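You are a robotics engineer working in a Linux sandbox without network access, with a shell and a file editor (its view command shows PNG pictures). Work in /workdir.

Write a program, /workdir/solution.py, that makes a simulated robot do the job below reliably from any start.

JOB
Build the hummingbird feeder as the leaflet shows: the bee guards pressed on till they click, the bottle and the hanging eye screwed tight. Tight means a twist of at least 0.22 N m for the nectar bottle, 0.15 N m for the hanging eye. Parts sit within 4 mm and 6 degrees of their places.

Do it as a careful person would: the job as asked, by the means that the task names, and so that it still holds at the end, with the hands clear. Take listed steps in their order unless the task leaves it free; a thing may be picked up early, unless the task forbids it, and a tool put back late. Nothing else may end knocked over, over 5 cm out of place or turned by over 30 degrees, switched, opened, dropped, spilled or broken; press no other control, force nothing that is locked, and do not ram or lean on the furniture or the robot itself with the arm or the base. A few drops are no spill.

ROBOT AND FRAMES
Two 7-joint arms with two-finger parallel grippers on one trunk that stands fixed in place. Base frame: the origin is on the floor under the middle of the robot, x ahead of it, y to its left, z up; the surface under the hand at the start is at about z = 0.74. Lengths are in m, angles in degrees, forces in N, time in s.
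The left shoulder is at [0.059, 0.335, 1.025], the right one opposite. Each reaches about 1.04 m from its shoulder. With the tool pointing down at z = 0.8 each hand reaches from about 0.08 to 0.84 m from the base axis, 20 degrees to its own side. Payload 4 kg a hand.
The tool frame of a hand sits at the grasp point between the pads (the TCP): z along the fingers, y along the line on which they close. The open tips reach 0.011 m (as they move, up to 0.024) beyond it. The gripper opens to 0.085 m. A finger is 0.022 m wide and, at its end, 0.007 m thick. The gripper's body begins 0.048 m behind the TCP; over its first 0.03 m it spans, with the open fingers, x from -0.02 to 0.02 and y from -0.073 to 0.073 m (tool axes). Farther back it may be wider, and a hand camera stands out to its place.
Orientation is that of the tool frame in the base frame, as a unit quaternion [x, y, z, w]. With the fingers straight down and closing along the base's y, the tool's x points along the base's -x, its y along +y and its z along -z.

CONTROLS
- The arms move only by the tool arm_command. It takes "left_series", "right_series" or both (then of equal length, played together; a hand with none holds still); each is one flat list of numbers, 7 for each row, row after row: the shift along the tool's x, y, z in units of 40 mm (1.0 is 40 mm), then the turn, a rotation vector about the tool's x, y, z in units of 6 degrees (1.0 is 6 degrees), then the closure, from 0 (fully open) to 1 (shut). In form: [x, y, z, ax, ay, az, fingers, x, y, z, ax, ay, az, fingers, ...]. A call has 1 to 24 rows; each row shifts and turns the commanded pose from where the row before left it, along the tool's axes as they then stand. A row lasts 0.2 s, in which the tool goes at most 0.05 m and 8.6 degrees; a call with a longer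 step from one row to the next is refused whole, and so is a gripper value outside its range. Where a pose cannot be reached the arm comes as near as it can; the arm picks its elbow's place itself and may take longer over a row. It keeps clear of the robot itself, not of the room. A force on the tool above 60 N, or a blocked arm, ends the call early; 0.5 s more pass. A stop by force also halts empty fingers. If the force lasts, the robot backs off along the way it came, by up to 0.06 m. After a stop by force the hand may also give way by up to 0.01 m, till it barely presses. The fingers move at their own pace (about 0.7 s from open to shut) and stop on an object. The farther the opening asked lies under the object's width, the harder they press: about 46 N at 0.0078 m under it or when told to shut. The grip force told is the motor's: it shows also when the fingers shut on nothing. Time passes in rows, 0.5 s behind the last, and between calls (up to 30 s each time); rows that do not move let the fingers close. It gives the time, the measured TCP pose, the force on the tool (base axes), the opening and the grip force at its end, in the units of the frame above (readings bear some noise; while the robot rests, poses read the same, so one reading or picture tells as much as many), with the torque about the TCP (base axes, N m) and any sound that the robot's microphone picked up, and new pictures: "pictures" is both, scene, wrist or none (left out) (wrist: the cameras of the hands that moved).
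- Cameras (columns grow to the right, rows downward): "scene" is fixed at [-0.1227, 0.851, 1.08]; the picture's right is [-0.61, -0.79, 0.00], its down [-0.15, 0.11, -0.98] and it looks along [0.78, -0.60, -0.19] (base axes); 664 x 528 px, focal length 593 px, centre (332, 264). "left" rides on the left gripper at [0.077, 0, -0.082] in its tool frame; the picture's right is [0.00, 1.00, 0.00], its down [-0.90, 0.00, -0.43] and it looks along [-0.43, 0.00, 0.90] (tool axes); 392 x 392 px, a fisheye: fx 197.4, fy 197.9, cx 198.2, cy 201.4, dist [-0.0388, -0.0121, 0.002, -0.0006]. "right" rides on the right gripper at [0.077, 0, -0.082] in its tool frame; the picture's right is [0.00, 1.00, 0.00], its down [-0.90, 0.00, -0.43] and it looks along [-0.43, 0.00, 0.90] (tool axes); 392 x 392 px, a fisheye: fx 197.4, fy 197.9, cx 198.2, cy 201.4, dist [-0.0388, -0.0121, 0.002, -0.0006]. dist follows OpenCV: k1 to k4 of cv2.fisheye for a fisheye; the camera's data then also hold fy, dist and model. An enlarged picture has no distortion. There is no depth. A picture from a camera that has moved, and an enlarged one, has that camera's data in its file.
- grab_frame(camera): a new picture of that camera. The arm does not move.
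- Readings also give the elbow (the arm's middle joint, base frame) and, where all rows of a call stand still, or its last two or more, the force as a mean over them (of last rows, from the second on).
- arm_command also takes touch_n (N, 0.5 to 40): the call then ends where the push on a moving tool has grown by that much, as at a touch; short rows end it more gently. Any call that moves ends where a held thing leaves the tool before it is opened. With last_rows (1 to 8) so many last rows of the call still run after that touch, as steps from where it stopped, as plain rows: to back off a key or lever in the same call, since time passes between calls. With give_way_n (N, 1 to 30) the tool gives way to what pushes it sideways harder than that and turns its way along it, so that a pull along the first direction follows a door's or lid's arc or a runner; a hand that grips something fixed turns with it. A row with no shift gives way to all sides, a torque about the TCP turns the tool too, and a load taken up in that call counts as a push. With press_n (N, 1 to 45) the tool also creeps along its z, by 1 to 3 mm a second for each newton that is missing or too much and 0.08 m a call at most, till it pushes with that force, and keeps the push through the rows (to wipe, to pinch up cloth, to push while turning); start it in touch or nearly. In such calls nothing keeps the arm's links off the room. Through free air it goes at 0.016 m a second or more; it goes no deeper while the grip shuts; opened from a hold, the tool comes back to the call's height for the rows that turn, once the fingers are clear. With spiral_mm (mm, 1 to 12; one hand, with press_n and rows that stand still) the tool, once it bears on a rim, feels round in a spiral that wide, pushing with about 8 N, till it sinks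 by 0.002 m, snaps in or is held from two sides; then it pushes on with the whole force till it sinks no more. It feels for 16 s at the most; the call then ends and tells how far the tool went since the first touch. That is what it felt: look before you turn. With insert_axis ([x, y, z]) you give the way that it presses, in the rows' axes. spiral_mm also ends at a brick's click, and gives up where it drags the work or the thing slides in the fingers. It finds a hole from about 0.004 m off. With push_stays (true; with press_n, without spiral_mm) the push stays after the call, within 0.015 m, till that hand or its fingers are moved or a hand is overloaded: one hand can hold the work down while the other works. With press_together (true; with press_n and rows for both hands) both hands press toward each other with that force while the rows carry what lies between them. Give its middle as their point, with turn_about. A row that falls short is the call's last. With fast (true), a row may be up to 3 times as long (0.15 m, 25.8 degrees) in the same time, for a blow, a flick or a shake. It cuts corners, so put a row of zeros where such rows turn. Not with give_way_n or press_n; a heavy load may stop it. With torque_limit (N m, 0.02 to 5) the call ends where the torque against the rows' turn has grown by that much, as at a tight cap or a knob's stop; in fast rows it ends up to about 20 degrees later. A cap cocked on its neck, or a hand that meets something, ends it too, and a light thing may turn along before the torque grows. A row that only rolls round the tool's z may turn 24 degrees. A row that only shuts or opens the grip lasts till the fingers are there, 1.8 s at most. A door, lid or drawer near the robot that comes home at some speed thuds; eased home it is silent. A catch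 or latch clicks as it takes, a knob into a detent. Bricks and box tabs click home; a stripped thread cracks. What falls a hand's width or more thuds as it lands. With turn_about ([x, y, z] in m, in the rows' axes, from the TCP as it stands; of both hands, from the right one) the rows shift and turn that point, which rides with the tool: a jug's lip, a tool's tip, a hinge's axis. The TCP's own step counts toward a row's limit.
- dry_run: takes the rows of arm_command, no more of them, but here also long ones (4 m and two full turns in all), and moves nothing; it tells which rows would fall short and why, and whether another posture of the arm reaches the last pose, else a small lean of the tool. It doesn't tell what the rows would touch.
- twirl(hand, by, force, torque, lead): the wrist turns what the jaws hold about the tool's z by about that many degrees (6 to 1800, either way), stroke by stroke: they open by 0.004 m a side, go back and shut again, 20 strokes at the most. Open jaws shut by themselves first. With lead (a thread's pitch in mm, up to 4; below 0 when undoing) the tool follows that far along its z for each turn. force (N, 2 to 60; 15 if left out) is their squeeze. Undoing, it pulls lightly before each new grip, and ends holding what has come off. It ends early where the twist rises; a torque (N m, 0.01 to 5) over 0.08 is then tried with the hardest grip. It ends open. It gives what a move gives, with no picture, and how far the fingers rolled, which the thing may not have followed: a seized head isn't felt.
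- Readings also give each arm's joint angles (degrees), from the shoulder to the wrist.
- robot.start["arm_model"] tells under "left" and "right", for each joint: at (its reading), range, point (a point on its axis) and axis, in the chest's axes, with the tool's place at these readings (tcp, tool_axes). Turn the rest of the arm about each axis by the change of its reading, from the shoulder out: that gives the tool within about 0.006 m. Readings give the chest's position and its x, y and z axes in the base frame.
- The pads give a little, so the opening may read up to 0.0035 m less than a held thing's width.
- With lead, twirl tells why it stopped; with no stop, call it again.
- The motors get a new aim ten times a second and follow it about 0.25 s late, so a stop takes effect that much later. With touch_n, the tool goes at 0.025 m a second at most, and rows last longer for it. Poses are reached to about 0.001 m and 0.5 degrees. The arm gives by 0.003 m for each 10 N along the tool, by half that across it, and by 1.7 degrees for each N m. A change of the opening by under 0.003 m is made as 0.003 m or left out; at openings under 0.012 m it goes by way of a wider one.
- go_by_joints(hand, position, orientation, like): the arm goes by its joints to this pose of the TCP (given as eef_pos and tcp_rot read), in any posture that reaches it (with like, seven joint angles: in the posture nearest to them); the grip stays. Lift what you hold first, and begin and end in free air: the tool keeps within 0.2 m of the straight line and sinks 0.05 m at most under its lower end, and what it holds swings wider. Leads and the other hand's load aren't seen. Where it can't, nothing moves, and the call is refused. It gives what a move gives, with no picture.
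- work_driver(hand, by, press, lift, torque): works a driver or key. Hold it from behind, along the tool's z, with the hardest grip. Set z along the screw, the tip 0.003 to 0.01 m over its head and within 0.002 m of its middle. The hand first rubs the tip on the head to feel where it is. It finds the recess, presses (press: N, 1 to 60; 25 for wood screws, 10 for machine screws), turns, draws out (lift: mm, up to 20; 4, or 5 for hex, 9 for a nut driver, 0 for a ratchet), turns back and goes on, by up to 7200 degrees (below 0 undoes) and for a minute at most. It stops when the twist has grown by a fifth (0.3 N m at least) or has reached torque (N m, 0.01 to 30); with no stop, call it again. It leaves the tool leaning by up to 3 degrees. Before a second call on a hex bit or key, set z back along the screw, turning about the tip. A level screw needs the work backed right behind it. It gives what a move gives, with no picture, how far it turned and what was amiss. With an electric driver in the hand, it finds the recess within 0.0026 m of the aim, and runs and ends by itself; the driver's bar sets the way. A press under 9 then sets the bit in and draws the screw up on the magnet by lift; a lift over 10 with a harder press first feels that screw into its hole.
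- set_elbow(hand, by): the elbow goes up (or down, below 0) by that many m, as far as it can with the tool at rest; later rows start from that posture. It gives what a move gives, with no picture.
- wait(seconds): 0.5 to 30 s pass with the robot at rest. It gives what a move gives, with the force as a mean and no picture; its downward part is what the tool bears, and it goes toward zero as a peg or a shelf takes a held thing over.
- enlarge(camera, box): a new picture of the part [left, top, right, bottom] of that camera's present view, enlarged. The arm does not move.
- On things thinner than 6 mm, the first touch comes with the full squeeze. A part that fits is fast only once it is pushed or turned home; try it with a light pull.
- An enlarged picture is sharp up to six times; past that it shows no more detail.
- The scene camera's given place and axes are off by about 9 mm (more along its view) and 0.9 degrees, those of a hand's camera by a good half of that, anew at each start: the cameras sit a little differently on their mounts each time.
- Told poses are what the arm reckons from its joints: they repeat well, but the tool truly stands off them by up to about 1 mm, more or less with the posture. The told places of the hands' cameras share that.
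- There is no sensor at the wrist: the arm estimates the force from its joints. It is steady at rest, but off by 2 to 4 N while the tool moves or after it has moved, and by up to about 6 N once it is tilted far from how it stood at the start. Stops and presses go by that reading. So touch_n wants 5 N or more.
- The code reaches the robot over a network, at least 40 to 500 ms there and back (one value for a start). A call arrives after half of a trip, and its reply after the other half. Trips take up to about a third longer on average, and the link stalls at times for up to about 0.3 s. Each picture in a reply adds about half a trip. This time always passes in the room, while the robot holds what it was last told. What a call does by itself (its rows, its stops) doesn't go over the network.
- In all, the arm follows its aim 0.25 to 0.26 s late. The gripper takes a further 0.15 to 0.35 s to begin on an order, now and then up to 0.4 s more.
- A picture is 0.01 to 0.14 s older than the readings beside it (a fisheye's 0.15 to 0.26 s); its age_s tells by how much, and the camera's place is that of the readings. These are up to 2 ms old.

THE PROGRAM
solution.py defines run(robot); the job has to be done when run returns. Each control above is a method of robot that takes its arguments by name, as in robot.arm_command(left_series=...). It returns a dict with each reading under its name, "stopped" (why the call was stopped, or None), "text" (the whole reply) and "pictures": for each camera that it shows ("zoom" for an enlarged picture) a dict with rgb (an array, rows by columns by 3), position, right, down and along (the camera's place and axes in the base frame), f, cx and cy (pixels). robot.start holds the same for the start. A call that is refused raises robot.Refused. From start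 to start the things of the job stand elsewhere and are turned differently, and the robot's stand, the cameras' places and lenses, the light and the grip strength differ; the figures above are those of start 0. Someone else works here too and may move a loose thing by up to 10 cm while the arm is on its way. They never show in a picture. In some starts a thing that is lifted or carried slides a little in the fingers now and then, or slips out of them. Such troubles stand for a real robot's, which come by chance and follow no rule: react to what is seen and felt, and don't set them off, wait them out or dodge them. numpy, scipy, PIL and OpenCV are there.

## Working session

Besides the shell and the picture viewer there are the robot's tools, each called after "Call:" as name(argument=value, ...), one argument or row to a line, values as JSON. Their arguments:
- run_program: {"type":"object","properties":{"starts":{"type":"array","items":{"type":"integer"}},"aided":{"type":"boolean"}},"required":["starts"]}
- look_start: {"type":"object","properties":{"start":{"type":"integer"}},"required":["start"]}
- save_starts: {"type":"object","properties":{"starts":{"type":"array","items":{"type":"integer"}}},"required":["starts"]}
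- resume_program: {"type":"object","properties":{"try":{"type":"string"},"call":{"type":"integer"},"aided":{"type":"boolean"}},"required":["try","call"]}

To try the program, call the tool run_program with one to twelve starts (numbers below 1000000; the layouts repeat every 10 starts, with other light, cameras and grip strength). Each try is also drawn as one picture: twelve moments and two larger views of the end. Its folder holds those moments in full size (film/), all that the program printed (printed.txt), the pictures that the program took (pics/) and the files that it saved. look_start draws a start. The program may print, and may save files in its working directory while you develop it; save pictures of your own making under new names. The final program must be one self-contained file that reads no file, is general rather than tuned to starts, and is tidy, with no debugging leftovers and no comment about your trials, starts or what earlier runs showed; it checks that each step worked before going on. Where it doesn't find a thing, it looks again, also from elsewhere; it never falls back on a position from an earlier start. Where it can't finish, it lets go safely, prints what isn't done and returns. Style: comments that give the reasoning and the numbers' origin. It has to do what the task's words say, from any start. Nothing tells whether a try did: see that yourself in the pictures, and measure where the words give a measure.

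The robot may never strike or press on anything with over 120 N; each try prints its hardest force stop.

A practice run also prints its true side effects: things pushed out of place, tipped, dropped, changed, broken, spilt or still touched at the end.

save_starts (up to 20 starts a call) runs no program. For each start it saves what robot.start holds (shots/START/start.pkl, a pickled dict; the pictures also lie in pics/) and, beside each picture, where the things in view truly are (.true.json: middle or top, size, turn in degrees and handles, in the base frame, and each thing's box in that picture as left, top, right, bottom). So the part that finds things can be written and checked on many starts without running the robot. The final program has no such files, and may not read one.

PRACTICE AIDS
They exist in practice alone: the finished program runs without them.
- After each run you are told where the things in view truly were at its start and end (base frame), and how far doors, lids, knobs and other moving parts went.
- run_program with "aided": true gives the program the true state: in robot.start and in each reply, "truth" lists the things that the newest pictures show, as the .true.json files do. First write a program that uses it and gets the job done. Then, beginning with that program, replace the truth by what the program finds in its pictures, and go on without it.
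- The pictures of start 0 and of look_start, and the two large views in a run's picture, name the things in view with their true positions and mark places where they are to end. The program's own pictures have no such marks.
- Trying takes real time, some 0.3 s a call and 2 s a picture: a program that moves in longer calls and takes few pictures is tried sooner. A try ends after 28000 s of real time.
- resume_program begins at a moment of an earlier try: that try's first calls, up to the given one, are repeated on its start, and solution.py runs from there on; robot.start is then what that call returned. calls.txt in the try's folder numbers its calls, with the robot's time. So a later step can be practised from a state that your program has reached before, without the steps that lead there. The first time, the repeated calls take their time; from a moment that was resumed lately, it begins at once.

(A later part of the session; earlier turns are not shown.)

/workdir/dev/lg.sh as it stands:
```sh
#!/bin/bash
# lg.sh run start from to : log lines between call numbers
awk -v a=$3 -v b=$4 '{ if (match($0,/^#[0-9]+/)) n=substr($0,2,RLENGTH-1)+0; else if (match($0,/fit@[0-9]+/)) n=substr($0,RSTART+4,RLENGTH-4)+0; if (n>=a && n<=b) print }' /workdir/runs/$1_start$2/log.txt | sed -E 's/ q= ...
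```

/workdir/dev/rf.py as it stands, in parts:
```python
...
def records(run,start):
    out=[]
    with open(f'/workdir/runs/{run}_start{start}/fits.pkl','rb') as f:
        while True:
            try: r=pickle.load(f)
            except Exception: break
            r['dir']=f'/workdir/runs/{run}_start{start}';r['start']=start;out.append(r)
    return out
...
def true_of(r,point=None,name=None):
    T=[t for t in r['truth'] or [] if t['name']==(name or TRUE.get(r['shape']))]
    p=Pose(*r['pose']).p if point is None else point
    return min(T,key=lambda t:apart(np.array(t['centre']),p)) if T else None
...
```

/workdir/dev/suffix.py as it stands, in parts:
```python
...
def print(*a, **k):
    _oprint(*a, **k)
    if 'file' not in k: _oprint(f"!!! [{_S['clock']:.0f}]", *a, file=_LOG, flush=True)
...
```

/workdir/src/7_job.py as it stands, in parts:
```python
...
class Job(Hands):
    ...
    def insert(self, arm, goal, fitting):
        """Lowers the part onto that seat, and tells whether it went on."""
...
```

View /tmp/m1.png

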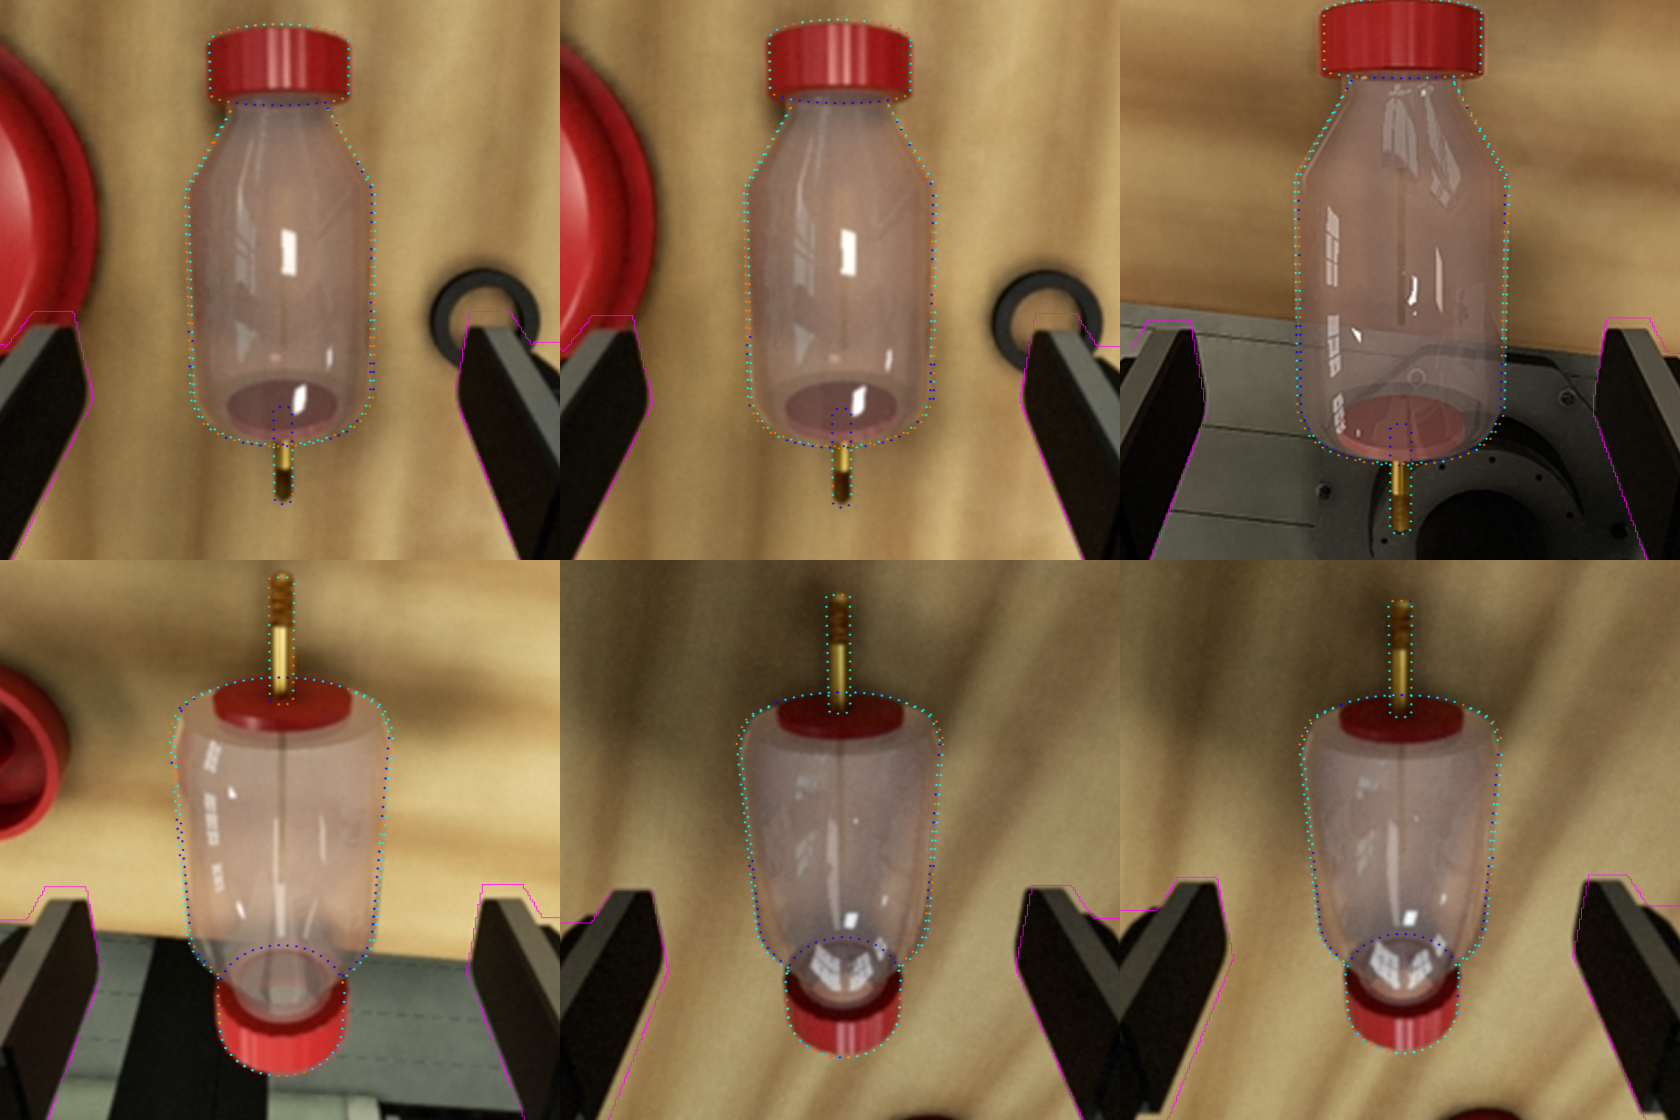

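```bash
cd /workdir; export OMP_NUM_THREADS=1 OPENBLAS_NUM_THREADS=1; cat dev/tight.py; python3 dev/tight.py 012 2>&1 | cut -c1-420 | head -70
```

```text
import re,sys,glob,numpy as np
for d in sorted(glob.glob(f'runs/{sys.argv[1]}_start*')):
    L=open(d+'/log.txt').read().split('\n');cur=None
    def g(l,k): return np.array([float(x) for x in re.search(r' '+k+r'=([-0-9.,]+)',l).group(1).split(',')])
    for l in L:
        if 'hold_feeder>close>grip' in l and ' r ' in l and 'oF=' in l:
            rp,rF,rT=g(l,'p')/1e3,g(l,'F'),g(l,'T');l0=(g(l,'oF'),g(l,'oT'));cur=[];kind='eye' if 'fit_eye' in l else 'bot'
        elif cur is not None and 'tighten' in l and '>roll' in l and 'regrip' not in l:
            p=g(l,'p')/1e3;dF=g(l,'oF')-rF;h=-(g(l,'oT')-rT)[2]-np.cross(rp-p,dF)[2]
            cur.append((g(l,'yaw')[0],g(l,'T')[2],h,np.hypot(*(g(l,'F')-l0[0])[:2]),g(l,'F')[2],p[2]*1e3))
        elif cur and 'let_go>grip' in l:
            a=np.array(cur);print(d[-2:],kind,'Tz0',l0[1][2],'after',g(l,'T')[2],'deg',round(((a[0,0]-a[-1,0])%360)),'dz %.1f'%(a[-1,5]-a[0,5]),'Fz %.0f'%a[-1,4])
            print('   T ',' '.join(f'{x*100:3.0f}' for x in a[:,1]));print('   H ',' '.join(f'{x*100:3.0f}' for x in a[:,2]))
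            if kind=='bot':print('   F ',' '.join(f'{x:3.0f}' for x in a[:,3]))
            cur=None
50 bot Tz0 0.12 after 0.11 deg 17 dz 0.4 Fz 3
   T   36  29  50  51  50  66  54
   H   13  42  33  39  49  37  41
   F    2   6   7   8   9   9  11
50 eye Tz0 0.18 after 0.18 deg 12 dz -0.1 Fz 7
   T   37  47  53  47  44  19  49  46  48  39  42  58  56  60  53  59  58
   H    9  18  19  19  17  -6  16  28  10   2 -12  40  22  17   8  15  31
52 bot Tz0 -0.11 after 0.13 deg 23 dz 0.5 Fz 4
   T   24  28  37  36  44  44  44  51  54  58
   H    9  16  43  48  45  35  40  51  62  31
   F    3   4   6   7   8   9  10   8  11  11
52 eye Tz0 -0.02 after -0.27 deg 38 dz -0.4 Fz 7
   T    7   6  -1   1  -2  -1   3   5   5  -1   2  11  17  23  21  18  22  20  15  22  26  31  37  29  18  30  33  32  33  24  31  34  38  34  32  26  41  31  44  36  42
   H   -0  -2  -6   2  10  15  10  14  16   7  16  15  19  18  21  25  34  20  19  25  24  28  33  32  12  38  26  26  35  29  25  24  39  21  21  19  61  37  50  29  19
53 bot Tz0 0.03 after -0.12 deg 30 dz 1.7 Fz 7
   T   19  20  40  52  57  54  56  72  62  67  64  50
   H   15  11  12  25  24  28  25  23  24  41  37  39
   F    2   5   5   6   7   9   9  10  10  10  10  11
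53 bot Tz0 -0.1 after -0.09 deg 42 dz 4.1 Fz 6
   T   29  35  47  36  61  68  85  72  67  74  75  72  71  80  82
   H   -4  12   2   1   6  19  24  22  18  17  34  32  44  31  50
   F    4   6   6   9  10  10  12  13  13  13  14  14  14  14  16
53 bot Tz0 -0.09 after -0.08 deg 33 dz 2.8 Fz 5
   T   40  47  46  53  56  57  65  74  70  74  76  68  73  81  91
   H    7  18  29  33  32  23  29  36  39  28  19   8  33  31  33
   F    4   5   8   8   8   8   9   9  11  11  12  11  12  12  12
53 eye Tz0 0.12 after 0.02 deg 17 dz -0.1 Fz 6
   T   19  26  27  34  37  23  32  30  38  31  19  24  48  41  48  39  37  39  52  49
   H   -1  -5  -1  22  17  -8  11   2  48  35  12   1  28  19  46   8  33  13  48  38
54 bot Tz0 0.13 after 0.04 deg 57 dz 0.3 Fz 3
   T   17   8   8  18   6  19   3   9  10  33  41  49  52  55  63
   H    6   7   3   4  12   6  10  11  20   8  60  54  50  54  50
   F    0   1   2   1   1   2   1   2   2   2   5   5   5   5   7
54 eye Tz0 0.01 after 0.1 deg 7 dz 0.0 Fz 9
   T   24  31  31  40  35  30  36  36  33  39  32  43  41
   H   31  29  21  71  38  53  67  49  30  72  46  76  62
55 bot Tz0 0.16 after 0.04 deg 28 dz 1.2 Fz 4
   T   28  51  51  81  70  55  72  86  97
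   H   18   5  11  12   3  -8  23  26  33
   F    4   5   8   7   8   9  11  12  12
55 bot Tz0 0.04 after 0.04 deg 18 dz 0.8 Fz 7
   T   18  36  36  40  48  53  72
   H    8  32  28  47  35  55  65
   F    3   4   6   6   7   7   8
55 eye Tz0 0.15 after -0.03 deg 6 dz 0.0 Fz 6
   T   29  21  31  29  29  30  29  31  32  40  37  43  45
   H   31  34  46  24  36  42  61  47  46  51  25  51  62
56 bot Tz0 -0.27 after 0.06 deg 36 dz 1.6 Fz 3
   T    3  -4  15  30  54  64  63  65  73  72  83  75
   H  -23 -16   2  10   7   0   5   7  16  21  23  19
   F    2   4   6   7  10   9  10  11  11  12  14  14
56 eye Tz0 0.0 after 0.06 deg 10 dz -0.1 Fz 8
   T   19  33  34  24  38  31  38  40  34  32  34  44  44
   H    6  18  27  17  53  19  42  45  11  11  13  57  65
```

```bash
cd /workdir; dev/lg.sh 012 55 460 560 215 | sed -E 's/ gf=[0-9]+//'
```

```text
#460 [570] insert>glide l n=5 p=697.5,282.4,905.2 yaw=110 tilt=0.4 F=-0.3,1.6,-0.9 Tz=0.08 w=58.0  
#461 [571] insert>glide l n=2 p=698.1,281.5,902.2 yaw=110 tilt=0.4 F=0.0,1.5,-0.7 Tz=0.02 w=58.0  
#462 [572] insert>glide l n=2 p=697.2,281.2,901.5 yaw=110 tilt=0.4 F=0.0,2.0,-0.5 Tz=-0.08 w=58.0  
#463 [574] insert>feel l n=4 p=696.9,281.9,891.5 yaw=110 tilt=0.3 F=1.0,1.6,1.5 Tz=0.06 w=58.0 TOUCH 
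#464 [575] run_down>push l n=1 p=697.4,281.7,891.5 yaw=110 tilt=0.2 F=0.2,1.6,5.0 Tz=-0.03 w=58.0  
#465 [579] run_down>roll l n=10 p=698.4,281.4,890.2 yaw=-100 tilt=-0.5 F=0.3,2.2,3.3 Tz=-0.04 w=58.0  
#466 [580] run_down>regrip>push l n=1 p=697.4,281.5,890.5 yaw=-100 tilt=-0.3 F=1.2,2.2,0.3 Tz=0.01 w=58.0  
#467 [581] run_down>regrip>grip l n=1 p=697.1,281.3,890.1 yaw=-100 tilt=0.0 F=-0.1,1.2,-1.0 Tz=-0.01 w=71.6  
#468 [584] run_down>regrip>roll l n=8 p=697.3,280.5,889.4 yaw=80 tilt=0.2 F=0.2,0.6,0.5 Tz=-0.03 w=71.6  
#469 [586] run_down>regrip>grip l n=1 p=696.9,281.3,890.2 yaw=80 tilt=0.0 F=-0.2,0.4,0.2 Tz=0.02 w=58.0  
#470 [587] run_down>regrip>push l n=1 p=696.9,281.3,890.2 yaw=80 tilt=0.0 F=-1.0,0.4,4.6 Tz=0.04 w=58.0  
#471 [590] run_down>roll l n=7 p=698.0,282.4,889.3 yaw=-79 tilt=-0.5 F=-0.1,1.4,4.5 Tz=-0.10 w=58.0  
#472 [591] run_down>roll l n=2 p=698.1,281.2,889.0 yaw=-124 tilt=-0.2 F=0.4,2.0,4.1 Tz=0.26 w=58.0  
#473 [592] run_down>regrip>push l n=1 p=698.0,280.7,889.2 yaw=-124 tilt=-0.4 F=1.0,0.7,1.4 Tz=0.30 w=58.0  
#474 [593] run_down>regrip>grip l n=1 p=697.3,281.8,887.8 yaw=-124 tilt=0.1 F=0.3,0.4,-0.2 Tz=0.22 w=71.6  
#475 [596] run_down>regrip>roll l n=8 p=697.5,281.8,887.8 yaw=56 tilt=-0.1 F=0.2,1.2,-0.3 Tz=0.20 w=71.6  
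#476 [598] run_down>regrip>grip l n=1 p=697.2,281.4,889.0 yaw=56 tilt=-0.1 F=-0.2,1.1,-0.8 Tz=0.08 w=58.0  
#477 [599] run_down>regrip>push l n=1 p=697.2,281.4,888.9 yaw=56 tilt=-0.1 F=-1.1,1.1,3.7 Tz=0.09 w=58.0  
#478 [602] run_down>roll l n=6 p=697.9,281.2,888.6 yaw=-80 tilt=-0.5 F=-0.5,0.3,5.1 Tz=0.06 w=58.0  
#479 [603] run_down>roll l n=2 p=698.1,281.6,888.3 yaw=-119 tilt=-0.3 F=-0.8,2.4,4.6 Tz=0.05 w=58.0  
#480 [604] run_down>regrip>push l n=1 p=697.9,281.4,888.3 yaw=-120 tilt=-0.2 F=0.8,1.4,1.1 Tz=0.15 w=58.0  
#481 [605] run_down>regrip>grip l n=1 p=696.9,280.8,887.9 yaw=-120 tilt=0.1 F=0.3,1.3,-0.3 Tz=0.07 w=71.6  
#482 [608] run_down>regrip>roll l n=8 p=697.2,281.1,887.8 yaw=61 tilt=0.0 F=-0.1,0.4,0.8 Tz=0.00 w=71.6  
#483 [610] run_down>regrip>grip l n=1 p=697.4,281.1,887.9 yaw=61 tilt=-0.0 F=-0.3,0.1,0.8 Tz=-0.03 w=58.0  
#484 [611] run_down>regrip>push l n=1 p=697.4,281.1,887.9 yaw=61 tilt=-0.0 F=-1.2,0.1,5.1 Tz=-0.02 w=58.0  
#485 [612] run_down>roll l n=4 p=697.6,281.8,887.5 yaw=-10 tilt=-0.0 F=-1.8,0.9,4.6 Tz=0.11 w=58.0  
   fit@486 locate RING s=0.59 n=444 c=698.9,280.1,755.0 lean=0 yaw=58.8 moved=2.8,-0.1,0.0 TRUE d=1.9,0.1,0.0 z=0.755 tilt=0 dyaw=-0
#487 [615] run_down>roll l n=6 p=697.7,282.0,887.2 yaw=-40 tilt=-0.0 F=-0.6,2.6,4.1 Tz=0.12 w=58.0  
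   fit@488 locate RING s=0.50 n=432 c=699.1,279.5,755.0 lean=0 yaw=59.3 moved=0.2,-0.7,0.0 TRUE d=2.1,-0.5,0.0 z=0.755 tilt=0 dyaw=0
#489 [617] run_down>roll l n=6 p=697.6,281.7,887.0 yaw=-70 tilt=-0.2 F=-1.0,1.2,2.6 Tz=0.10 w=58.0  
   fit@490 locate RING s=0.52 n=434 c=698.0,278.6,755.0 lean=0 yaw=58.7 moved=-1.0,-0.9,0.0 TRUE d=1.0,-1.4,0.0 z=0.755 tilt=0 dyaw=-0
#491 [620] run_down>roll l n=6 p=698.7,282.0,887.2 yaw=-99 tilt=-0.3 F=0.6,1.8,3.0 Tz=0.12 w=58.0  
   fit@492 locate RING s=0.52 n=440 c=697.4,278.7,755.0 lean=0 yaw=33.9 moved=-0.7,0.1,0.0 TRUE d=0.4,-1.3,0.0 z=0.755 tilt=0 dyaw=-0
#493 [622] run_down>regrip>push l n=1 p=697.2,281.0,887.7 yaw=-99 tilt=-0.2 F=1.3,1.4,-1.1 Tz=0.08 w=58.0  
#494 [623] run_down>regrip>grip l n=1 p=696.2,281.1,887.2 yaw=-99 tilt=-0.2 F=1.0,1.3,-1.2 Tz=-0.02 w=71.6  
#495 [627] run_down>regrip>roll l n=8 p=696.7,280.8,888.0 yaw=81 tilt=0.0 F=-0.2,0.3,0.0 Tz=0.12 w=71.6  
#496 [628] run_down>regrip>grip l n=1 p=696.8,280.9,887.6 yaw=80 tilt=0.0 F=-0.1,0.3,-0.2 Tz=0.15 w=58.0  
#497 [629] run_down>regrip>push l n=1 p=696.8,280.9,887.6 yaw=80 tilt=0.0 F=-1.1,0.4,4.1 Tz=0.13 w=58.0  
   fit@498 locate RING s=0.53 n=440 c=696.2,280.4,755.0 lean=0 yaw=34.3 moved=-1.2,1.7,0.0 TRUE d=0.2,1.4,0.0 z=0.755 tilt=0 dyaw=0
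#500 [636] hold_feeder>close>GO r n=23 p=661.5,189.1,817.0 yaw=71 tilt=69.9 F=-1.6,0.2,-0.7 Tz=-0.11 w=27.6 | oF=-0.7,0.2,4.0 oTz=0.13 ow=58.0  
#501 [639] hold_feeder>close>feel r n=9 p=676.8,225.6,805.4 yaw=71 tilt=69.9 F=-3.2,-0.8,-0.2 Tz=-0.39 w=27.6 | oF=-0.7,0.4,4.0 oTz=0.13 ow=58.0  
#502 [640] hold_feeder>close>grip r n=1 p=676.2,225.4,805.1 yaw=71 tilt=69.9 F=-4.5,-0.8,-0.4 Tz=-0.39 w=15.2 | oF=-0.5,0.4,4.0 oTz=0.16 ow=58.0  
#503 [641] tighten>roll l n=1 p=697.4,280.5,887.6 yaw=76 tilt=0.1 F=3.0,0.7,3.8 Tz=0.28 w=58.0 | oF=-7.2,-0.4,-0.8 oTz=-0.41 ow=15.2  
#504 [642] tighten>roll l n=1 p=698.1,280.2,887.7 yaw=71 tilt=0.1 F=4.9,-0.2,3.5 Tz=0.51 w=58.0 | oF=-8.1,-1.6,0.8 oTz=-0.26 ow=15.2  
#505 [643] tighten>roll l n=1 p=699.2,279.2,887.8 yaw=66 tilt=0.1 F=6.8,-1.5,3.6 Tz=0.51 w=58.0 | oF=-9.7,-1.2,0.5 oTz=-0.23 ow=15.2  
#506 [644] tighten>roll l n=1 p=700.0,279.0,887.6 yaw=61 tilt=0.1 F=6.6,-2.0,3.7 Tz=0.81 w=58.0 | oF=-10.6,-0.3,2.0 oTz=-0.17 ow=15.2  
#507 [644] tighten>roll l n=1 p=699.9,278.8,887.7 yaw=59 tilt=0.2 F=6.9,-1.7,3.1 Tz=0.70 w=58.0 | oF=-10.9,-0.5,2.6 oTz=-0.07 ow=15.2  
#508 [645] tighten>roll l n=1 p=700.4,278.5,887.8 yaw=57 tilt=0.2 F=7.8,-1.8,3.8 Tz=0.55 w=58.0 | oF=-11.0,0.0,2.8 oTz=0.05 ow=15.2  
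#509 [646] tighten>roll l n=1 p=700.2,277.7,888.8 yaw=52 tilt=0.2 F=10.1,-1.9,3.1 Tz=0.72 w=58.0 | oF=-12.9,1.5,2.4 oTz=-0.13 ow=15.2  
#510 [647] tighten>roll l n=1 p=700.5,277.2,888.9 yaw=51 tilt=0.3 F=10.9,-2.8,2.3 Tz=0.86 w=58.0 | oF=-13.4,1.7,3.3 oTz=-0.13 ow=15.2  
#511 [648] tighten>roll l n=1 p=700.8,276.8,888.8 yaw=48 tilt=0.3 F=10.9,-2.9,3.5 Tz=0.97 w=58.0 | oF=-14.1,2.6,2.8 oTz=-0.14 ow=15.2  
#512 [649] let_go>relax l n=1 p=702.8,275.4,889.9 yaw=49 tilt=0.9 F=8.6,-0.7,-1.7 Tz=0.39 w=58.0 | oF=-12.2,2.8,3.2 oTz=-0.20 ow=15.2  
#513 [651] let_go>grip l n=1 p=705.2,273.6,890.1 yaw=49 tilt=1.1 F=1.5,-0.1,-1.9 Tz=0.04 w=71.6 | oF=-3.4,0.7,-1.5 oTz=-0.43 ow=15.2  
#514 [652] let_go>glide l n=2 p=699.6,276.6,929.2 yaw=48 tilt=0.3 F=0.1,0.6,0.9 Tz=0.12 w=71.6 | oF=-3.7,-0.3,-0.5 oTz=-0.35 ow=15.2  
#515 [653] let_go>relax r n=1 p=676.3,224.7,805.1 yaw=71 tilt=70.0 F=-3.5,-0.5,-0.6 Tz=-0.32 w=15.2  
#516 [654] let_go>grip r n=1 p=676.8,224.8,805.2 yaw=71 tilt=70.0 F=-2.5,-0.4,-1.0 Tz=-0.23 w=28.0  
#517 [656] let_go>glide r n=2 p=663.8,188.8,818.3 yaw=71 tilt=70.0 F=-3.1,-0.7,0.3 Tz=-0.32 w=28.0  
!!! [656] nectar bottle: it is tight, but not down on its seat
#519 [661] recover>overlook>travel>park>go>glide r n=22 p=400.9,-560.1,999.4 yaw=-20 tilt=-0.2 F=0.3,-1.2,1.4 Tz=-0.02 w=28.0  
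#521 [665] recover>overlook>GO l n=16 p=645.0,214.7,950.7 yaw=-53 tilt=24.9 F=1.7,1.1,0.4 Tz=-0.07 w=71.6  
   fit@522 locate RING s=0.52 n=503 c=712.7,270.4,755.0 lean=0 yaw=13.0 moved=16.5,-10.0,0.0 TRUE d=0.7,-0.6,0.0 z=0.755 tilt=0 dyaw=0
   PARTS 16 eye(833,-114/105) moa(544,-152)
=== fit_bottle after call 524 at 665 s
   plan l nectar bottle at 713,271,848 style=(0, 0, 0) side=57 cost=1.12 -> table 
#526 [671] take>GO l n=18 p=712.7,271.3,944.5 yaw=57 tilt=0.0 F=0.7,1.4,0.9 Tz=0.10 w=77.6  
   fit@527 locate RING s=0.50 n=522 c=712.7,271.2,755.0 lean=0 yaw=12.6 moved=-0.1,0.8,0.0 TRUE d=0.7,0.2,0.0 z=0.755 tilt=0 dyaw=-0
   fit@529 confirm CAP s=0.79 n=59 c=712.9,271.4,891.0 lean=0 yaw=131.4 moved=-0.0,-0.8,0.0 TRUE d=-0.1,0.4,43.0 z=0.848 tilt=0 dyaw=-12
   plan l nectar bottle at 713,271,848 style=(0, 0, 1) side=56 cost=0.72 -> table 
#530 [676] take>close>feel l n=13 p=712.9,271.6,884.8 yaw=56 tilt=0.0 F=0.0,0.6,1.6 Tz=-0.07 w=77.6  
#531 [678] take>close>grip l n=1 p=713.3,271.6,885.6 yaw=56 tilt=0.0 F=-0.1,0.5,1.7 Tz=-0.08 w=58.0  
#532 [678] run_down>push l n=1 p=713.3,271.6,885.6 yaw=56 tilt=0.0 F=-1.1,0.6,5.9 Tz=-0.07 w=58.0  
   fit@533 locate RING s=0.56 n=435 c=712.8,271.8,755.0 lean=0 yaw=12.1 moved=0.2,0.6,0.0 TRUE d=0.8,0.8,0.0 z=0.755 tilt=0 dyaw=-1
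#534 [681] run_down>roll l n=6 p=713.3,271.7,885.6 yaw=27 tilt=0.1 F=-1.0,1.1,5.6 Tz=0.19 w=58.0  
   fit@535 locate RING s=0.56 n=433 c=712.4,272.1,755.0 lean=0 yaw=-15.3 moved=-0.4,0.3,0.0 TRUE d=1.4,1.1,0.0 z=0.755 tilt=0 dyaw=1
#537 [688] hold_feeder>close>GO r n=24 p=621.1,237.8,819.0 yaw=22 tilt=70.2 F=-2.1,0.3,-0.3 Tz=0.06 w=28.0 | oF=-0.9,1.2,5.7 oTz=0.09 ow=58.0  
#538 [690] hold_feeder>close>feel r n=9 p=656.6,251.9,804.3 yaw=21 tilt=70.1 F=-3.1,-0.2,-0.1 Tz=0.09 w=28.0 | oF=-1.0,1.1,5.9 oTz=0.07 ow=58.0  
#539 [691] hold_feeder>close>grip r n=1 p=656.0,252.4,804.5 yaw=21 tilt=70.0 F=-2.7,0.8,-0.3 Tz=0.20 w=15.2 | oF=-0.8,1.2,5.8 oTz=0.04 ow=58.0  
#540 [692] tighten>roll l n=1 p=713.3,269.0,885.6 yaw=22 tilt=0.2 F=0.9,-1.2,4.8 Tz=0.18 w=58.0 | oF=-3.2,2.1,-1.0 oTz=0.20 ow=15.2  
#541 [693] tighten>roll l n=1 p=713.1,267.6,885.6 yaw=17 tilt=0.3 F=-0.3,-2.8,4.9 Tz=0.36 w=58.0 | oF=-4.7,4.4,-0.4 oTz=0.12 ow=15.2  
#542 [694] tighten>roll l n=1 p=713.0,266.3,885.9 yaw=12 tilt=0.2 F=-1.5,-4.4,5.5 Tz=0.36 w=58.0 | oF=-3.5,6.1,-1.5 oTz=0.23 ow=15.2  
#543 [695] tighten>roll l n=1 p=713.0,265.9,885.9 yaw=10 tilt=0.2 F=-1.2,-4.4,6.2 Tz=0.40 w=58.0 | oF=-3.1,7.4,-2.2 oTz=0.11 ow=15.2  
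#544 [696] tighten>roll l n=1 p=712.8,264.8,886.0 yaw=8 tilt=0.1 F=-1.8,-5.5,6.3 Tz=0.48 w=58.0 | oF=-3.4,7.4,-1.8 oTz=0.23 ow=15.2  
#545 [696] tighten>roll l n=1 p=712.9,264.4,886.1 yaw=6 tilt=0.1 F=-2.2,-5.6,6.5 Tz=0.53 w=58.0 | oF=-2.9,9.0,-1.7 oTz=0.12 ow=15.2  
#546 [697] tighten>roll l n=1 p=712.9,263.4,886.4 yaw=4 tilt=-0.0 F=-2.9,-6.3,6.8 Tz=0.72 w=58.0 | oF=-1.9,10.0,-1.3 oTz=0.06 ow=15.2  
#547 [698] let_go>relax l n=1 p=713.6,260.2,886.3 yaw=4 tilt=0.4 F=1.0,-1.9,-0.6 Tz=0.29 w=58.0 | oF=-5.1,5.4,-0.5 oTz=-0.17 ow=15.2  
#548 [700] let_go>grip l n=1 p=714.0,260.1,886.0 yaw=4 tilt=0.6 F=-1.4,1.2,-0.5 Tz=0.04 w=71.6 | oF=-2.3,0.6,0.3 oTz=-0.01 ow=15.2  
#549 [701] let_go>glide l n=2 p=713.2,264.0,927.3 yaw=4 tilt=0.2 F=0.5,1.3,0.5 Tz=-0.02 w=71.6 | oF=-2.1,0.2,0.4 oTz=-0.07 ow=15.2  
#550 [702] let_go>relax r n=1 p=656.4,251.2,804.6 yaw=21 tilt=70.0 F=-1.8,0.3,0.2 Tz=-0.07 w=15.2  
#551 [703] let_go>grip r n=1 p=655.9,251.7,803.4 yaw=21 tilt=70.0 F=-1.7,0.6,-0.6 Tz=0.06 w=28.0  
#552 [704] let_go>glide r n=2 p=619.9,237.6,817.5 yaw=21 tilt=70.0 F=-3.1,0.9,-1.0 Tz=-0.06 w=28.0  
=== fit_moat after call 552 at 704 s
   plan l ant moat at 544,-152,750 style=(28, 0, 0) side=-90 cost=0.40 -> seat 713,273,891
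#554 [710] take>travel>park>go>glide r n=23 p=401.7,-561.0,998.7 yaw=-20 tilt=-0.4 F=-0.5,-0.5,1.1 Tz=-0.07 w=28.0  
#556 [714] take>GO l n=16 p=541.3,-145.3,826.9 yaw=-90 tilt=27.6 F=0.7,1.2,-1.7 Tz=0.09 w=71.6  
   fit@558 identify MOAT s=0.95 n=430 c=543.9,-153.3,750.0 lean=0 yaw=0.0 moved=-0.0,-1.1,0.0 TRUE d=0.9,-0.3,0.0 z=0.75 tilt=0 dyaw=-18
   plan l ant moat at 544,-153,750 style=(28, 0, 0) side=-90 cost=0.00 -> seat 713,273,891
#559 [716] take>close>GO l n=2 p=544.0,-146.5,828.5 yaw=-91 tilt=28.0 F=0.7,0.9,-1.0 Tz=0.08 w=71.6  
#560 [720] take>close>feel l n=13 p=544.7,-146.6,767.5 yaw=-90 tilt=28.3 F=0.7,0.2,0.6 Tz=0.08 w=71.6  
```

```bash
cd /workdir; export OMP_NUM_THREADS=1 OPENBLAS_NUM_THREADS=1; cat > /tmp/t.py <<'E'
import sys;sys.path.insert(0,'/workdir/dev')
from rf import *
for s in (50,52,53,54,55,56):
    out=[];last=None
    for r in records('012',s):
        if 'fit_bottle' in r['chain'] and r['truth'] and r['n']!=last and ('line_up' in r['chain'] or 'run_down' in r['chain']):
            t=true_of(r,name='nectar bottle');last=r['n']
            if t: out.append(f"{r['n']}{'L' if 'line_up' in r['chain'] else ''}: hand {r['tool'][0][2]*1e3:.1f} foot {t['centre'][2]*1e3-72.5-740:.1f} hold {r['tool'][0][2]*1e3-t['centre'][2]*1e3+72.5:.1f} t{t['tilt']}")
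    print(s,' | '.join(out))
E
python3 /tmp/t.py; for s in 50 52 53 54 55 56; do grep -E 'fit_bottle.*(insert>feel|close>grip l)' runs/012_start$s/log.txt | sed -E 's/^(#[0-9]+).*>([a-z]+>[a-z]+) l.*(p=[-0-9.,]+).*(F=[-0-9.,]+).*/'$s' \1 \2 \3 \4/' | tail -3; done
```

```text
50 442L: hand 921.5 foot 71.5 hold 110.0 t1 | 443L: hand 921.5 foot 71.5 hold 110.0 t1 | 444L: hand 921.5 foot 71.5 hold 110.0 t1 | 471: hand 886.5 foot 36.5 hold 110.0 t0 | 473: hand 886.3 foot 36.5 hold 109.8 t0 | 475: hand 886.0 foot 36.5 hold 109.5 t0 | 477: hand 885.7 foot 35.5 hold 110.2 t0 | 483: hand 886.3 foot 35.5 hold 110.8 t0
52 443L: hand 921.3 foot 70.5 hold 110.8 t0 | 444L: hand 921.3 foot 71.5 hold 109.8 t0 | 445L: hand 921.3 foot 70.5 hold 110.8 t0 | 473: hand 886.5 foot 36.5 hold 110.0 t0 | 475: hand 886.5 foot 36.5 hold 110.0 t0 | 477: hand 886.2 foot 36.5 hold 109.7 t0 | 479: hand 886.1 foot 35.5 hold 110.6 t0 | 485: hand 886.3 foot 35.5 hold 110.8 t0
53 464L: hand 917.9 foot 68.5 hold 109.4 t0 | 465L: hand 917.9 foot 68.5 hold 109.4 t0 | 466L: hand 917.9 foot 68.5 hold 109.4 t0 | 499: hand 894.5 foot 36.5 hold 118.0 t0 | 501: hand 894.0 foot 36.5 hold 117.5 t0 | 503: hand 893.8 foot 36.5 hold 117.3 t0 | 510: hand 895.3 foot 35.5 hold 119.8 t0 | 512: hand 895.4 foot 35.5 hold 119.9 t0 | 568: hand 885.7 foot 35.5 hold 110.2 t0 | 575: hand 885.6 foot 35.5 hold 110.1 t0 | 638: hand 885.5 foot 35.5 hold 110.0 t0 | 640: hand 885.5 foot 35.5 hold 110.0 t0
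54 500L: hand 919.1 foot 69.5 hold 109.6 t1 | 501L: hand 919.1 foot 69.5 hold 109.6 t1 | 502L: hand 919.1 foot 70.5 hold 108.6 t1 | 511L: hand 919.2 foot 69.5 hold 109.7 t0 | 512L: hand 919.2 foot 69.5 hold 109.7 t0 | 513L: hand 919.2 foot 69.5 hold 109.7 t0 | 546: hand 885.6 foot 36.5 hold 109.1 t0 | 548: hand 885.3 foot 36.5 hold 108.8 t0 | 554: hand 884.9 foot 36.5 hold 108.4 t0
55 457L: hand 919.2 foot 69.5 hold 109.7 t1 | 458L: hand 919.2 foot 69.5 hold 109.7 t1 | 459L: hand 919.2 foot 69.5 hold 109.7 t1 | 486: hand 887.5 foot 36.5 hold 111.0 t0 | 488: hand 887.2 foot 36.5 hold 110.7 t0 | 490: hand 887.0 foot 35.5 hold 111.5 t0 | 492: hand 887.2 foot 36.5 hold 110.7 t0 | 498: hand 887.6 foot 35.5 hold 112.1 t0 | 533: hand 885.6 foot 35.5 hold 110.1 t0 | 535: hand 885.6 foot 35.5 hold 110.1 t0
56 435L: hand 920.9 foot 71.5 hold 109.4 t0 | 436L: hand 920.9 foot 70.5 hold 110.4 t0 | 437L: hand 920.9 foot 70.5 hold 110.4 t0 | 464: hand 887.4 foot 36.5 hold 110.9 t0 | 466: hand 887.1 foot 36.5 hold 110.6 t0 | 468: hand 886.9 foot 36.5 hold 110.4 t0 | 470: hand 887.1 foot 35.5 hold 111.6 t0 | 476: hand 887.4 foot 35.5 hold 111.9 t0
50 #438 close>grip p=564.7,693.7,850.0 F=0.7,-0.7,0.2
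50 #448 insert>feel p=698.7,259.4,892.1 F=-0.2,-0.3,0.3
52 #424 close>grip p=593.5,423.6,849.7 F=0.0,1.4,2.0
52 #440 close>grip p=572.4,415.5,851.4 F=0.4,-0.5,2.4
52 #449 insert>feel p=702.4,259.9,893.3 F=1.3,0.9,2.3
53 #566 close>grip p=704.3,203.3,885.7 F=-2.0,1.7,0.3
53 #623 close>grip p=725.1,174.9,834.2 F=-1.1,0.9,2.4
53 #636 close>grip p=699.4,182.9,885.6 F=-1.5,1.5,-1.2
54 #506 insert>feel p=697.3,247.4,899.5 F=-0.7,0.4,2.7
54 #507 insert>feel p=697.4,247.4,899.5 F=-0.7,0.4,2.6
54 #517 insert>feel p=697.3,249.7,891.3 F=0.5,1.1,3.0
55 #453 close>grip p=596.2,34.9,849.7 F=0.1,0.7,1.6
55 #463 insert>feel p=696.9,281.9,891.5 F=1.0,1.6,1.5
55 #531 close>grip p=713.3,271.6,885.6 F=-0.1,0.5,1.7
56 #419 close>grip p=536.5,-38.2,774.3 F=0.6,0.1,1.0
56 #432 close>grip p=625.4,397.7,849.8 F=-0.2,-1.4,1.7
56 #441 insert>feel p=679.5,128.9,891.6 F=0.7,0.6,0.4
```

```bash
cd /workdir; dev/lg.sh 012 53 462 500 170 | sed -E 's/ gf=[0-9]+//'; dev/lg.sh 012 54 498 520 170; export OMP_NUM_THREADS=1 OPENBLAS_NUM_THREADS=1; python3 dev/rf.py 012 3 500 54:502:NECK 54:513:NECK 53:466:NECK 55:459:NECK 50:444:NECK 56:437:NECK
```

```text
#463 [647] line_up>GO l n=23 p=726.5,269.1,917.9 yaw=-122 tilt=-0.2 F=-2.2,1.1,0.3 Tz=-0.07 w=58.0  
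   fit@464 locate RING s=0.91 n=288 c=699.5,222.7,755.0 lean=0 yaw=-147.6 moved=-0.1,-2.3,0.0 fish TRUE d=0.5,-0.3,-0.0 z=0.755 tilt=0 dyaw=-1
   fit@465 line_up CAP s=0.52 n=172 c=726.5,269.7,923.4 lean=0 yaw=-137.2 moved=-0.1,0.1,0.0 TRUE d=-0.5,-0.3,42.4 z=0.881 tilt=0 dyaw=4
   fit@466 line_up NECK s=0.49 n=181 c=701.4,221.9,790.0 lean=0 yaw=-2.8 moved=1.8,-1.7,0.0 TRUE d=1.4,-2.1,23.0 z=0.767 tilt=0 dyaw=0
#467 [650] insert>glide l n=5 p=700.3,221.1,905.2 yaw=-123 tilt=0.2 F=-1.4,1.3,-1.4 Tz=0.05 w=58.0  
#468 [651] insert>glide l n=2 p=702.6,222.1,902.2 yaw=-123 tilt=0.2 F=-1.3,1.4,-1.0 Tz=-0.06 w=58.0  
#469 [653] insert>glide l n=2 p=701.2,222.0,900.8 yaw=-123 tilt=0.2 F=-1.8,1.5,-0.8 Tz=0.00 w=58.0  
#470 [654] insert>feel l n=4 p=700.6,222.5,894.8 yaw=-123 tilt=0.2 F=-1.9,0.7,-3.0 Tz=-0.10 w=58.0 TOUCH 
#471 [655] run_down>push l n=1 p=701.2,222.2,892.7 yaw=-123 tilt=0.1 F=-2.5,0.5,-3.2 Tz=-0.02 w=58.0  
#472 [656] run_down>regrip>push l n=1 p=700.9,222.0,893.9 yaw=-123 tilt=0.0 F=-2.2,0.8,-2.3 Tz=-0.03 w=58.0  
#473 [657] run_down>regrip>grip l n=1 p=701.3,221.9,895.3 yaw=-123 tilt=0.0 F=-1.8,0.7,1.1 Tz=0.00 w=71.6  
#474 [661] run_down>regrip>roll l n=8 p=701.5,221.8,895.2 yaw=57 tilt=0.0 F=-0.5,-0.2,0.9 Tz=-0.07 w=71.6  
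#475 [663] run_down>regrip>grip l n=1 p=701.1,221.5,894.8 yaw=57 tilt=0.0 F=-1.6,-0.3,0.5 Tz=-0.01 w=58.0  
#476 [664] run_down>regrip>push l n=1 p=701.1,221.5,894.8 yaw=57 tilt=0.0 F=-2.7,-0.3,4.8 Tz=0.01 w=58.0  
#477 [666] run_down>roll l n=7 p=701.5,221.0,893.3 yaw=-90 tilt=0.2 F=-0.6,-0.2,3.9 Tz=0.05 w=58.0  
#478 [668] run_down>roll l n=2 p=700.7,220.0,893.1 yaw=-131 tilt=0.3 F=-3.1,-0.9,4.8 Tz=-0.02 w=58.0  
#479 [669] run_down>regrip>push l n=1 p=701.5,222.2,893.7 yaw=-131 tilt=0.1 F=-1.8,0.6,-0.6 Tz=-0.02 w=58.0  
#480 [670] run_down>regrip>grip l n=1 p=701.2,222.4,894.9 yaw=-131 tilt=0.1 F=-1.3,0.7,-0.5 Tz=-0.05 w=71.6  
#481 [674] run_down>regrip>roll l n=8 p=700.6,221.2,895.1 yaw=49 tilt=-0.1 F=-2.3,0.5,-0.1 Tz=-0.09 w=71.6  
#482 [676] run_down>regrip>grip l n=1 p=700.7,221.7,895.6 yaw=49 tilt=0.0 F=-2.0,0.5,2.8 Tz=-0.09 w=58.0  
#483 [677] run_down>regrip>push l n=1 p=700.8,221.7,895.5 yaw=49 tilt=0.0 F=-2.7,0.5,6.8 Tz=-0.09 w=58.0  
#484 [679] run_down>roll l n=6 p=700.5,219.8,894.3 yaw=-87 tilt=-0.0 F=-2.8,-2.3,6.3 Tz=0.10 w=58.0  
#485 [681] run_down>roll l n=2 p=700.1,220.2,894.0 yaw=-124 tilt=-0.0 F=-2.7,-1.3,6.3 Tz=0.08 w=58.0  
#486 [682] run_down>regrip>push l n=1 p=700.9,221.1,894.6 yaw=-123 tilt=0.1 F=-0.3,0.6,-1.3 Tz=-0.04 w=58.0  
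#487 [685] run_down>regrip>grip l n=1 p=701.0,222.3,895.2 yaw=-123 tilt=0.1 F=-1.2,0.5,0.4 Tz=-0.03 w=71.6  
#488 [688] run_down>regrip>roll l n=8 p=700.5,221.7,895.0 yaw=57 tilt=-0.2 F=-1.0,1.2,1.1 Tz=-0.15 w=71.6  
#489 [690] run_down>regrip>grip l n=1 p=700.5,221.9,895.4 yaw=56 tilt=-0.2 F=-1.2,1.6,1.0 Tz=-0.13 w=58.0  
#490 [691] run_down>regrip>push l n=1 p=700.5,221.9,895.3 yaw=56 tilt=-0.2 F=-1.8,1.6,5.3 Tz=-0.13 w=58.0  
#491 [694] run_down>roll l n=7 p=702.3,220.4,894.2 yaw=-86 tilt=0.2 F=-1.0,-1.2,2.9 Tz=0.00 w=58.0  
#492 [695] run_down>roll l n=2 p=701.9,220.5,893.8 yaw=-127 tilt=0.1 F=-0.8,-0.4,4.0 Tz=-0.01 w=58.0  
#493 [697] run_down>regrip>push l n=1 p=701.0,222.2,894.3 yaw=-127 tilt=0.2 F=-1.0,1.3,-0.4 Tz=0.00 w=58.0  
#494 [699] run_down>regrip>grip l n=1 p=701.1,222.0,894.4 yaw=-127 tilt=0.1 F=-1.4,0.5,0.1 Tz=-0.06 w=71.6  
#495 [702] run_down>regrip>roll l n=8 p=701.1,221.8,895.1 yaw=53 tilt=-0.1 F=-0.6,-0.3,-0.3 Tz=-0.11 w=71.6  
#496 [704] run_down>regrip>grip l n=1 p=701.1,221.9,895.5 yaw=53 tilt=-0.1 F=-0.7,-0.2,2.5 Tz=-0.09 w=58.0  
#497 [705] run_down>regrip>push l n=1 p=701.1,221.9,895.5 yaw=53 tilt=-0.1 F=-1.6,-0.1,6.5 Tz=-0.08 w=58.0  
#498 [708] run_down>roll l n=6 p=700.5,219.0,894.5 yaw=-63 tilt=0.1 F=-4.1,-1.3,6.3 Tz=-0.03 w=58.0  
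   fit@499 locate RING s=0.56 n=473 c=699.0,220.4,755.0 lean=0 yaw=-165.5 moved=-0.6,-2.4,0.0 TRUE d=1.0,0.4,-0.0 z=0.755 tilt=0 dyaw=-1
#500 [710] run_down>roll l n=6 p=700.2,219.7,894.0 yaw=-93 tilt=0.2 F=-2.6,-2.4,7.6 Tz=0.13 w=58.0  
#498 [587] line_up>GO l n=24 p=702.7,333.3,924.6 yaw=-87 tilt=-0.4 F=-0.4,-0.1,2.0 Tz=0.12 w=57.6 gf=42  
#499 [589] line_up>GO l n=7 p=727.0,293.0,919.1 yaw=-124 tilt=-0.4 F=0.1,0.1,2.2 Tz=0.14 w=57.6 gf=43  
   fit@500 locate RING s=0.55 n=552 c=698.4,248.2,755.0 lean=0 yaw=25.3 moved=-2.0,-2.0,0.0 TRUE d=-1.6,-1.8,0.0 z=0.755 tilt=0 dyaw=0
   fit@501 line_up CAP s=0.56 n=172 c=726.7,292.4,924.7 lean=1 yaw=161.0 moved=-0.4,-0.4,0.0 TRUE d=-0.3,-1.6,42.7 z=0.882 tilt=1 dyaw=-25
   fit@502 line_up NECK s=0.55 n=175 c=697.2,247.4,790.0 lean=0 yaw=26.0 moved=0.4,-1.5,0.0 TRUE d=-2.8,-2.6,23.0 z=0.767 tilt=0 dyaw=-1
#503 [591] insert>glide l n=5 p=697.1,247.9,905.4 yaw=-124 tilt=0.4 F=-1.1,0.2,1.7 Tz=0.14 w=57.6 gf=43  
#504 [592] insert>glide l n=2 p=697.6,248.7,901.6 yaw=-124 tilt=0.4 F=-1.3,0.2,1.7 Tz=0.09 w=57.6 gf=43  
#505 [593] insert>glide l n=2 p=697.4,247.7,901.5 yaw=-124 tilt=0.4 F=-1.3,0.5,1.5 Tz=0.12 w=57.6 gf=43  
#506 [594] insert>feel l n=5 p=697.3,247.4,899.5 yaw=-124 tilt=0.4 F=-0.7,0.4,2.7 Tz=0.09 w=57.6 gf=43 TOUCH 
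#507 [596] insert>feel l n=4 p=697.4,247.4,899.5 yaw=-124 tilt=0.4 F=-0.7,0.4,2.6 Tz=0.11 w=57.6 gf=42 TOUCH 
#508 [597] glide l n=2 p=697.3,248.2,909.3 yaw=-124 tilt=0.4 F=-0.2,-0.1,1.0 Tz=0.19 w=57.6 gf=43  
#510 [598] line_up>GO l n=5 p=725.5,291.3,919.2 yaw=-124 tilt=0.2 F=0.7,1.0,0.4 Tz=0.14 w=57.6 gf=42  
   fit@511 locate RING s=0.49 n=528 c=699.0,247.7,755.0 lean=0 yaw=25.3 moved=0.6,-0.5,0.0 TRUE d=-1.0,-2.3,0.0 z=0.755 tilt=0 dyaw=0
   fit@512 line_up CAP s=0.56 n=171 c=725.0,290.4,924.8 lean=0 yaw=160.9 moved=-0.3,-0.4,0.0 TRUE d=-1.0,-1.6,42.8 z=0.882 tilt=0 dyaw=-25
   fit@513 line_up NECK s=0.59 n=175 c=696.4,248.9,790.0 lean=0 yaw=26.0 moved=-1.0,0.6,0.0 TRUE d=-3.6,-1.1,23.0 z=0.767 tilt=0 dyaw=-1
#514 [601] insert>glide l n=5 p=696.5,248.6,904.4 yaw=-124 tilt=-0.0 F=-0.9,-0.8,1.1 Tz=0.10 w=57.6 gf=43  
#515 [602] insert>glide l n=2 p=697.2,250.1,902.5 yaw=-124 tilt=-0.0 F=-0.9,-0.8,1.2 Tz=0.17 w=57.6 gf=43  
#516 [603] insert>glide l n=2 p=697.2,249.1,900.6 yaw=-124 tilt=-0.0 F=-0.7,-0.6,1.5 Tz=0.13 w=57.6 gf=42  
#517 [604] insert>feel l n=4 p=697.3,249.7,891.3 yaw=-124 tilt=0.1 F=0.5,1.1,3.0 Tz=0.16 w=57.6 gf=42 TOUCH 
#518 [605] run_down>push l n=1 p=697.3,249.7,891.3 yaw=-124 tilt=0.1 F=-0.7,1.4,6.9 Tz=0.15 w=57.6 gf=43  
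#519 [606] run_down>regrip>push l n=1 p=697.3,249.7,891.3 yaw=-124 tilt=0.1 F=0.2,1.2,2.7 Tz=0.16 w=57.6 gf=43  
#520 [607] run_down>regrip>grip l n=1 p=697.3,249.8,891.2 yaw=-124 tilt=0.1 F=0.3,1.2,2.4 Tz=0.15 w=71.6 gf=0  
```

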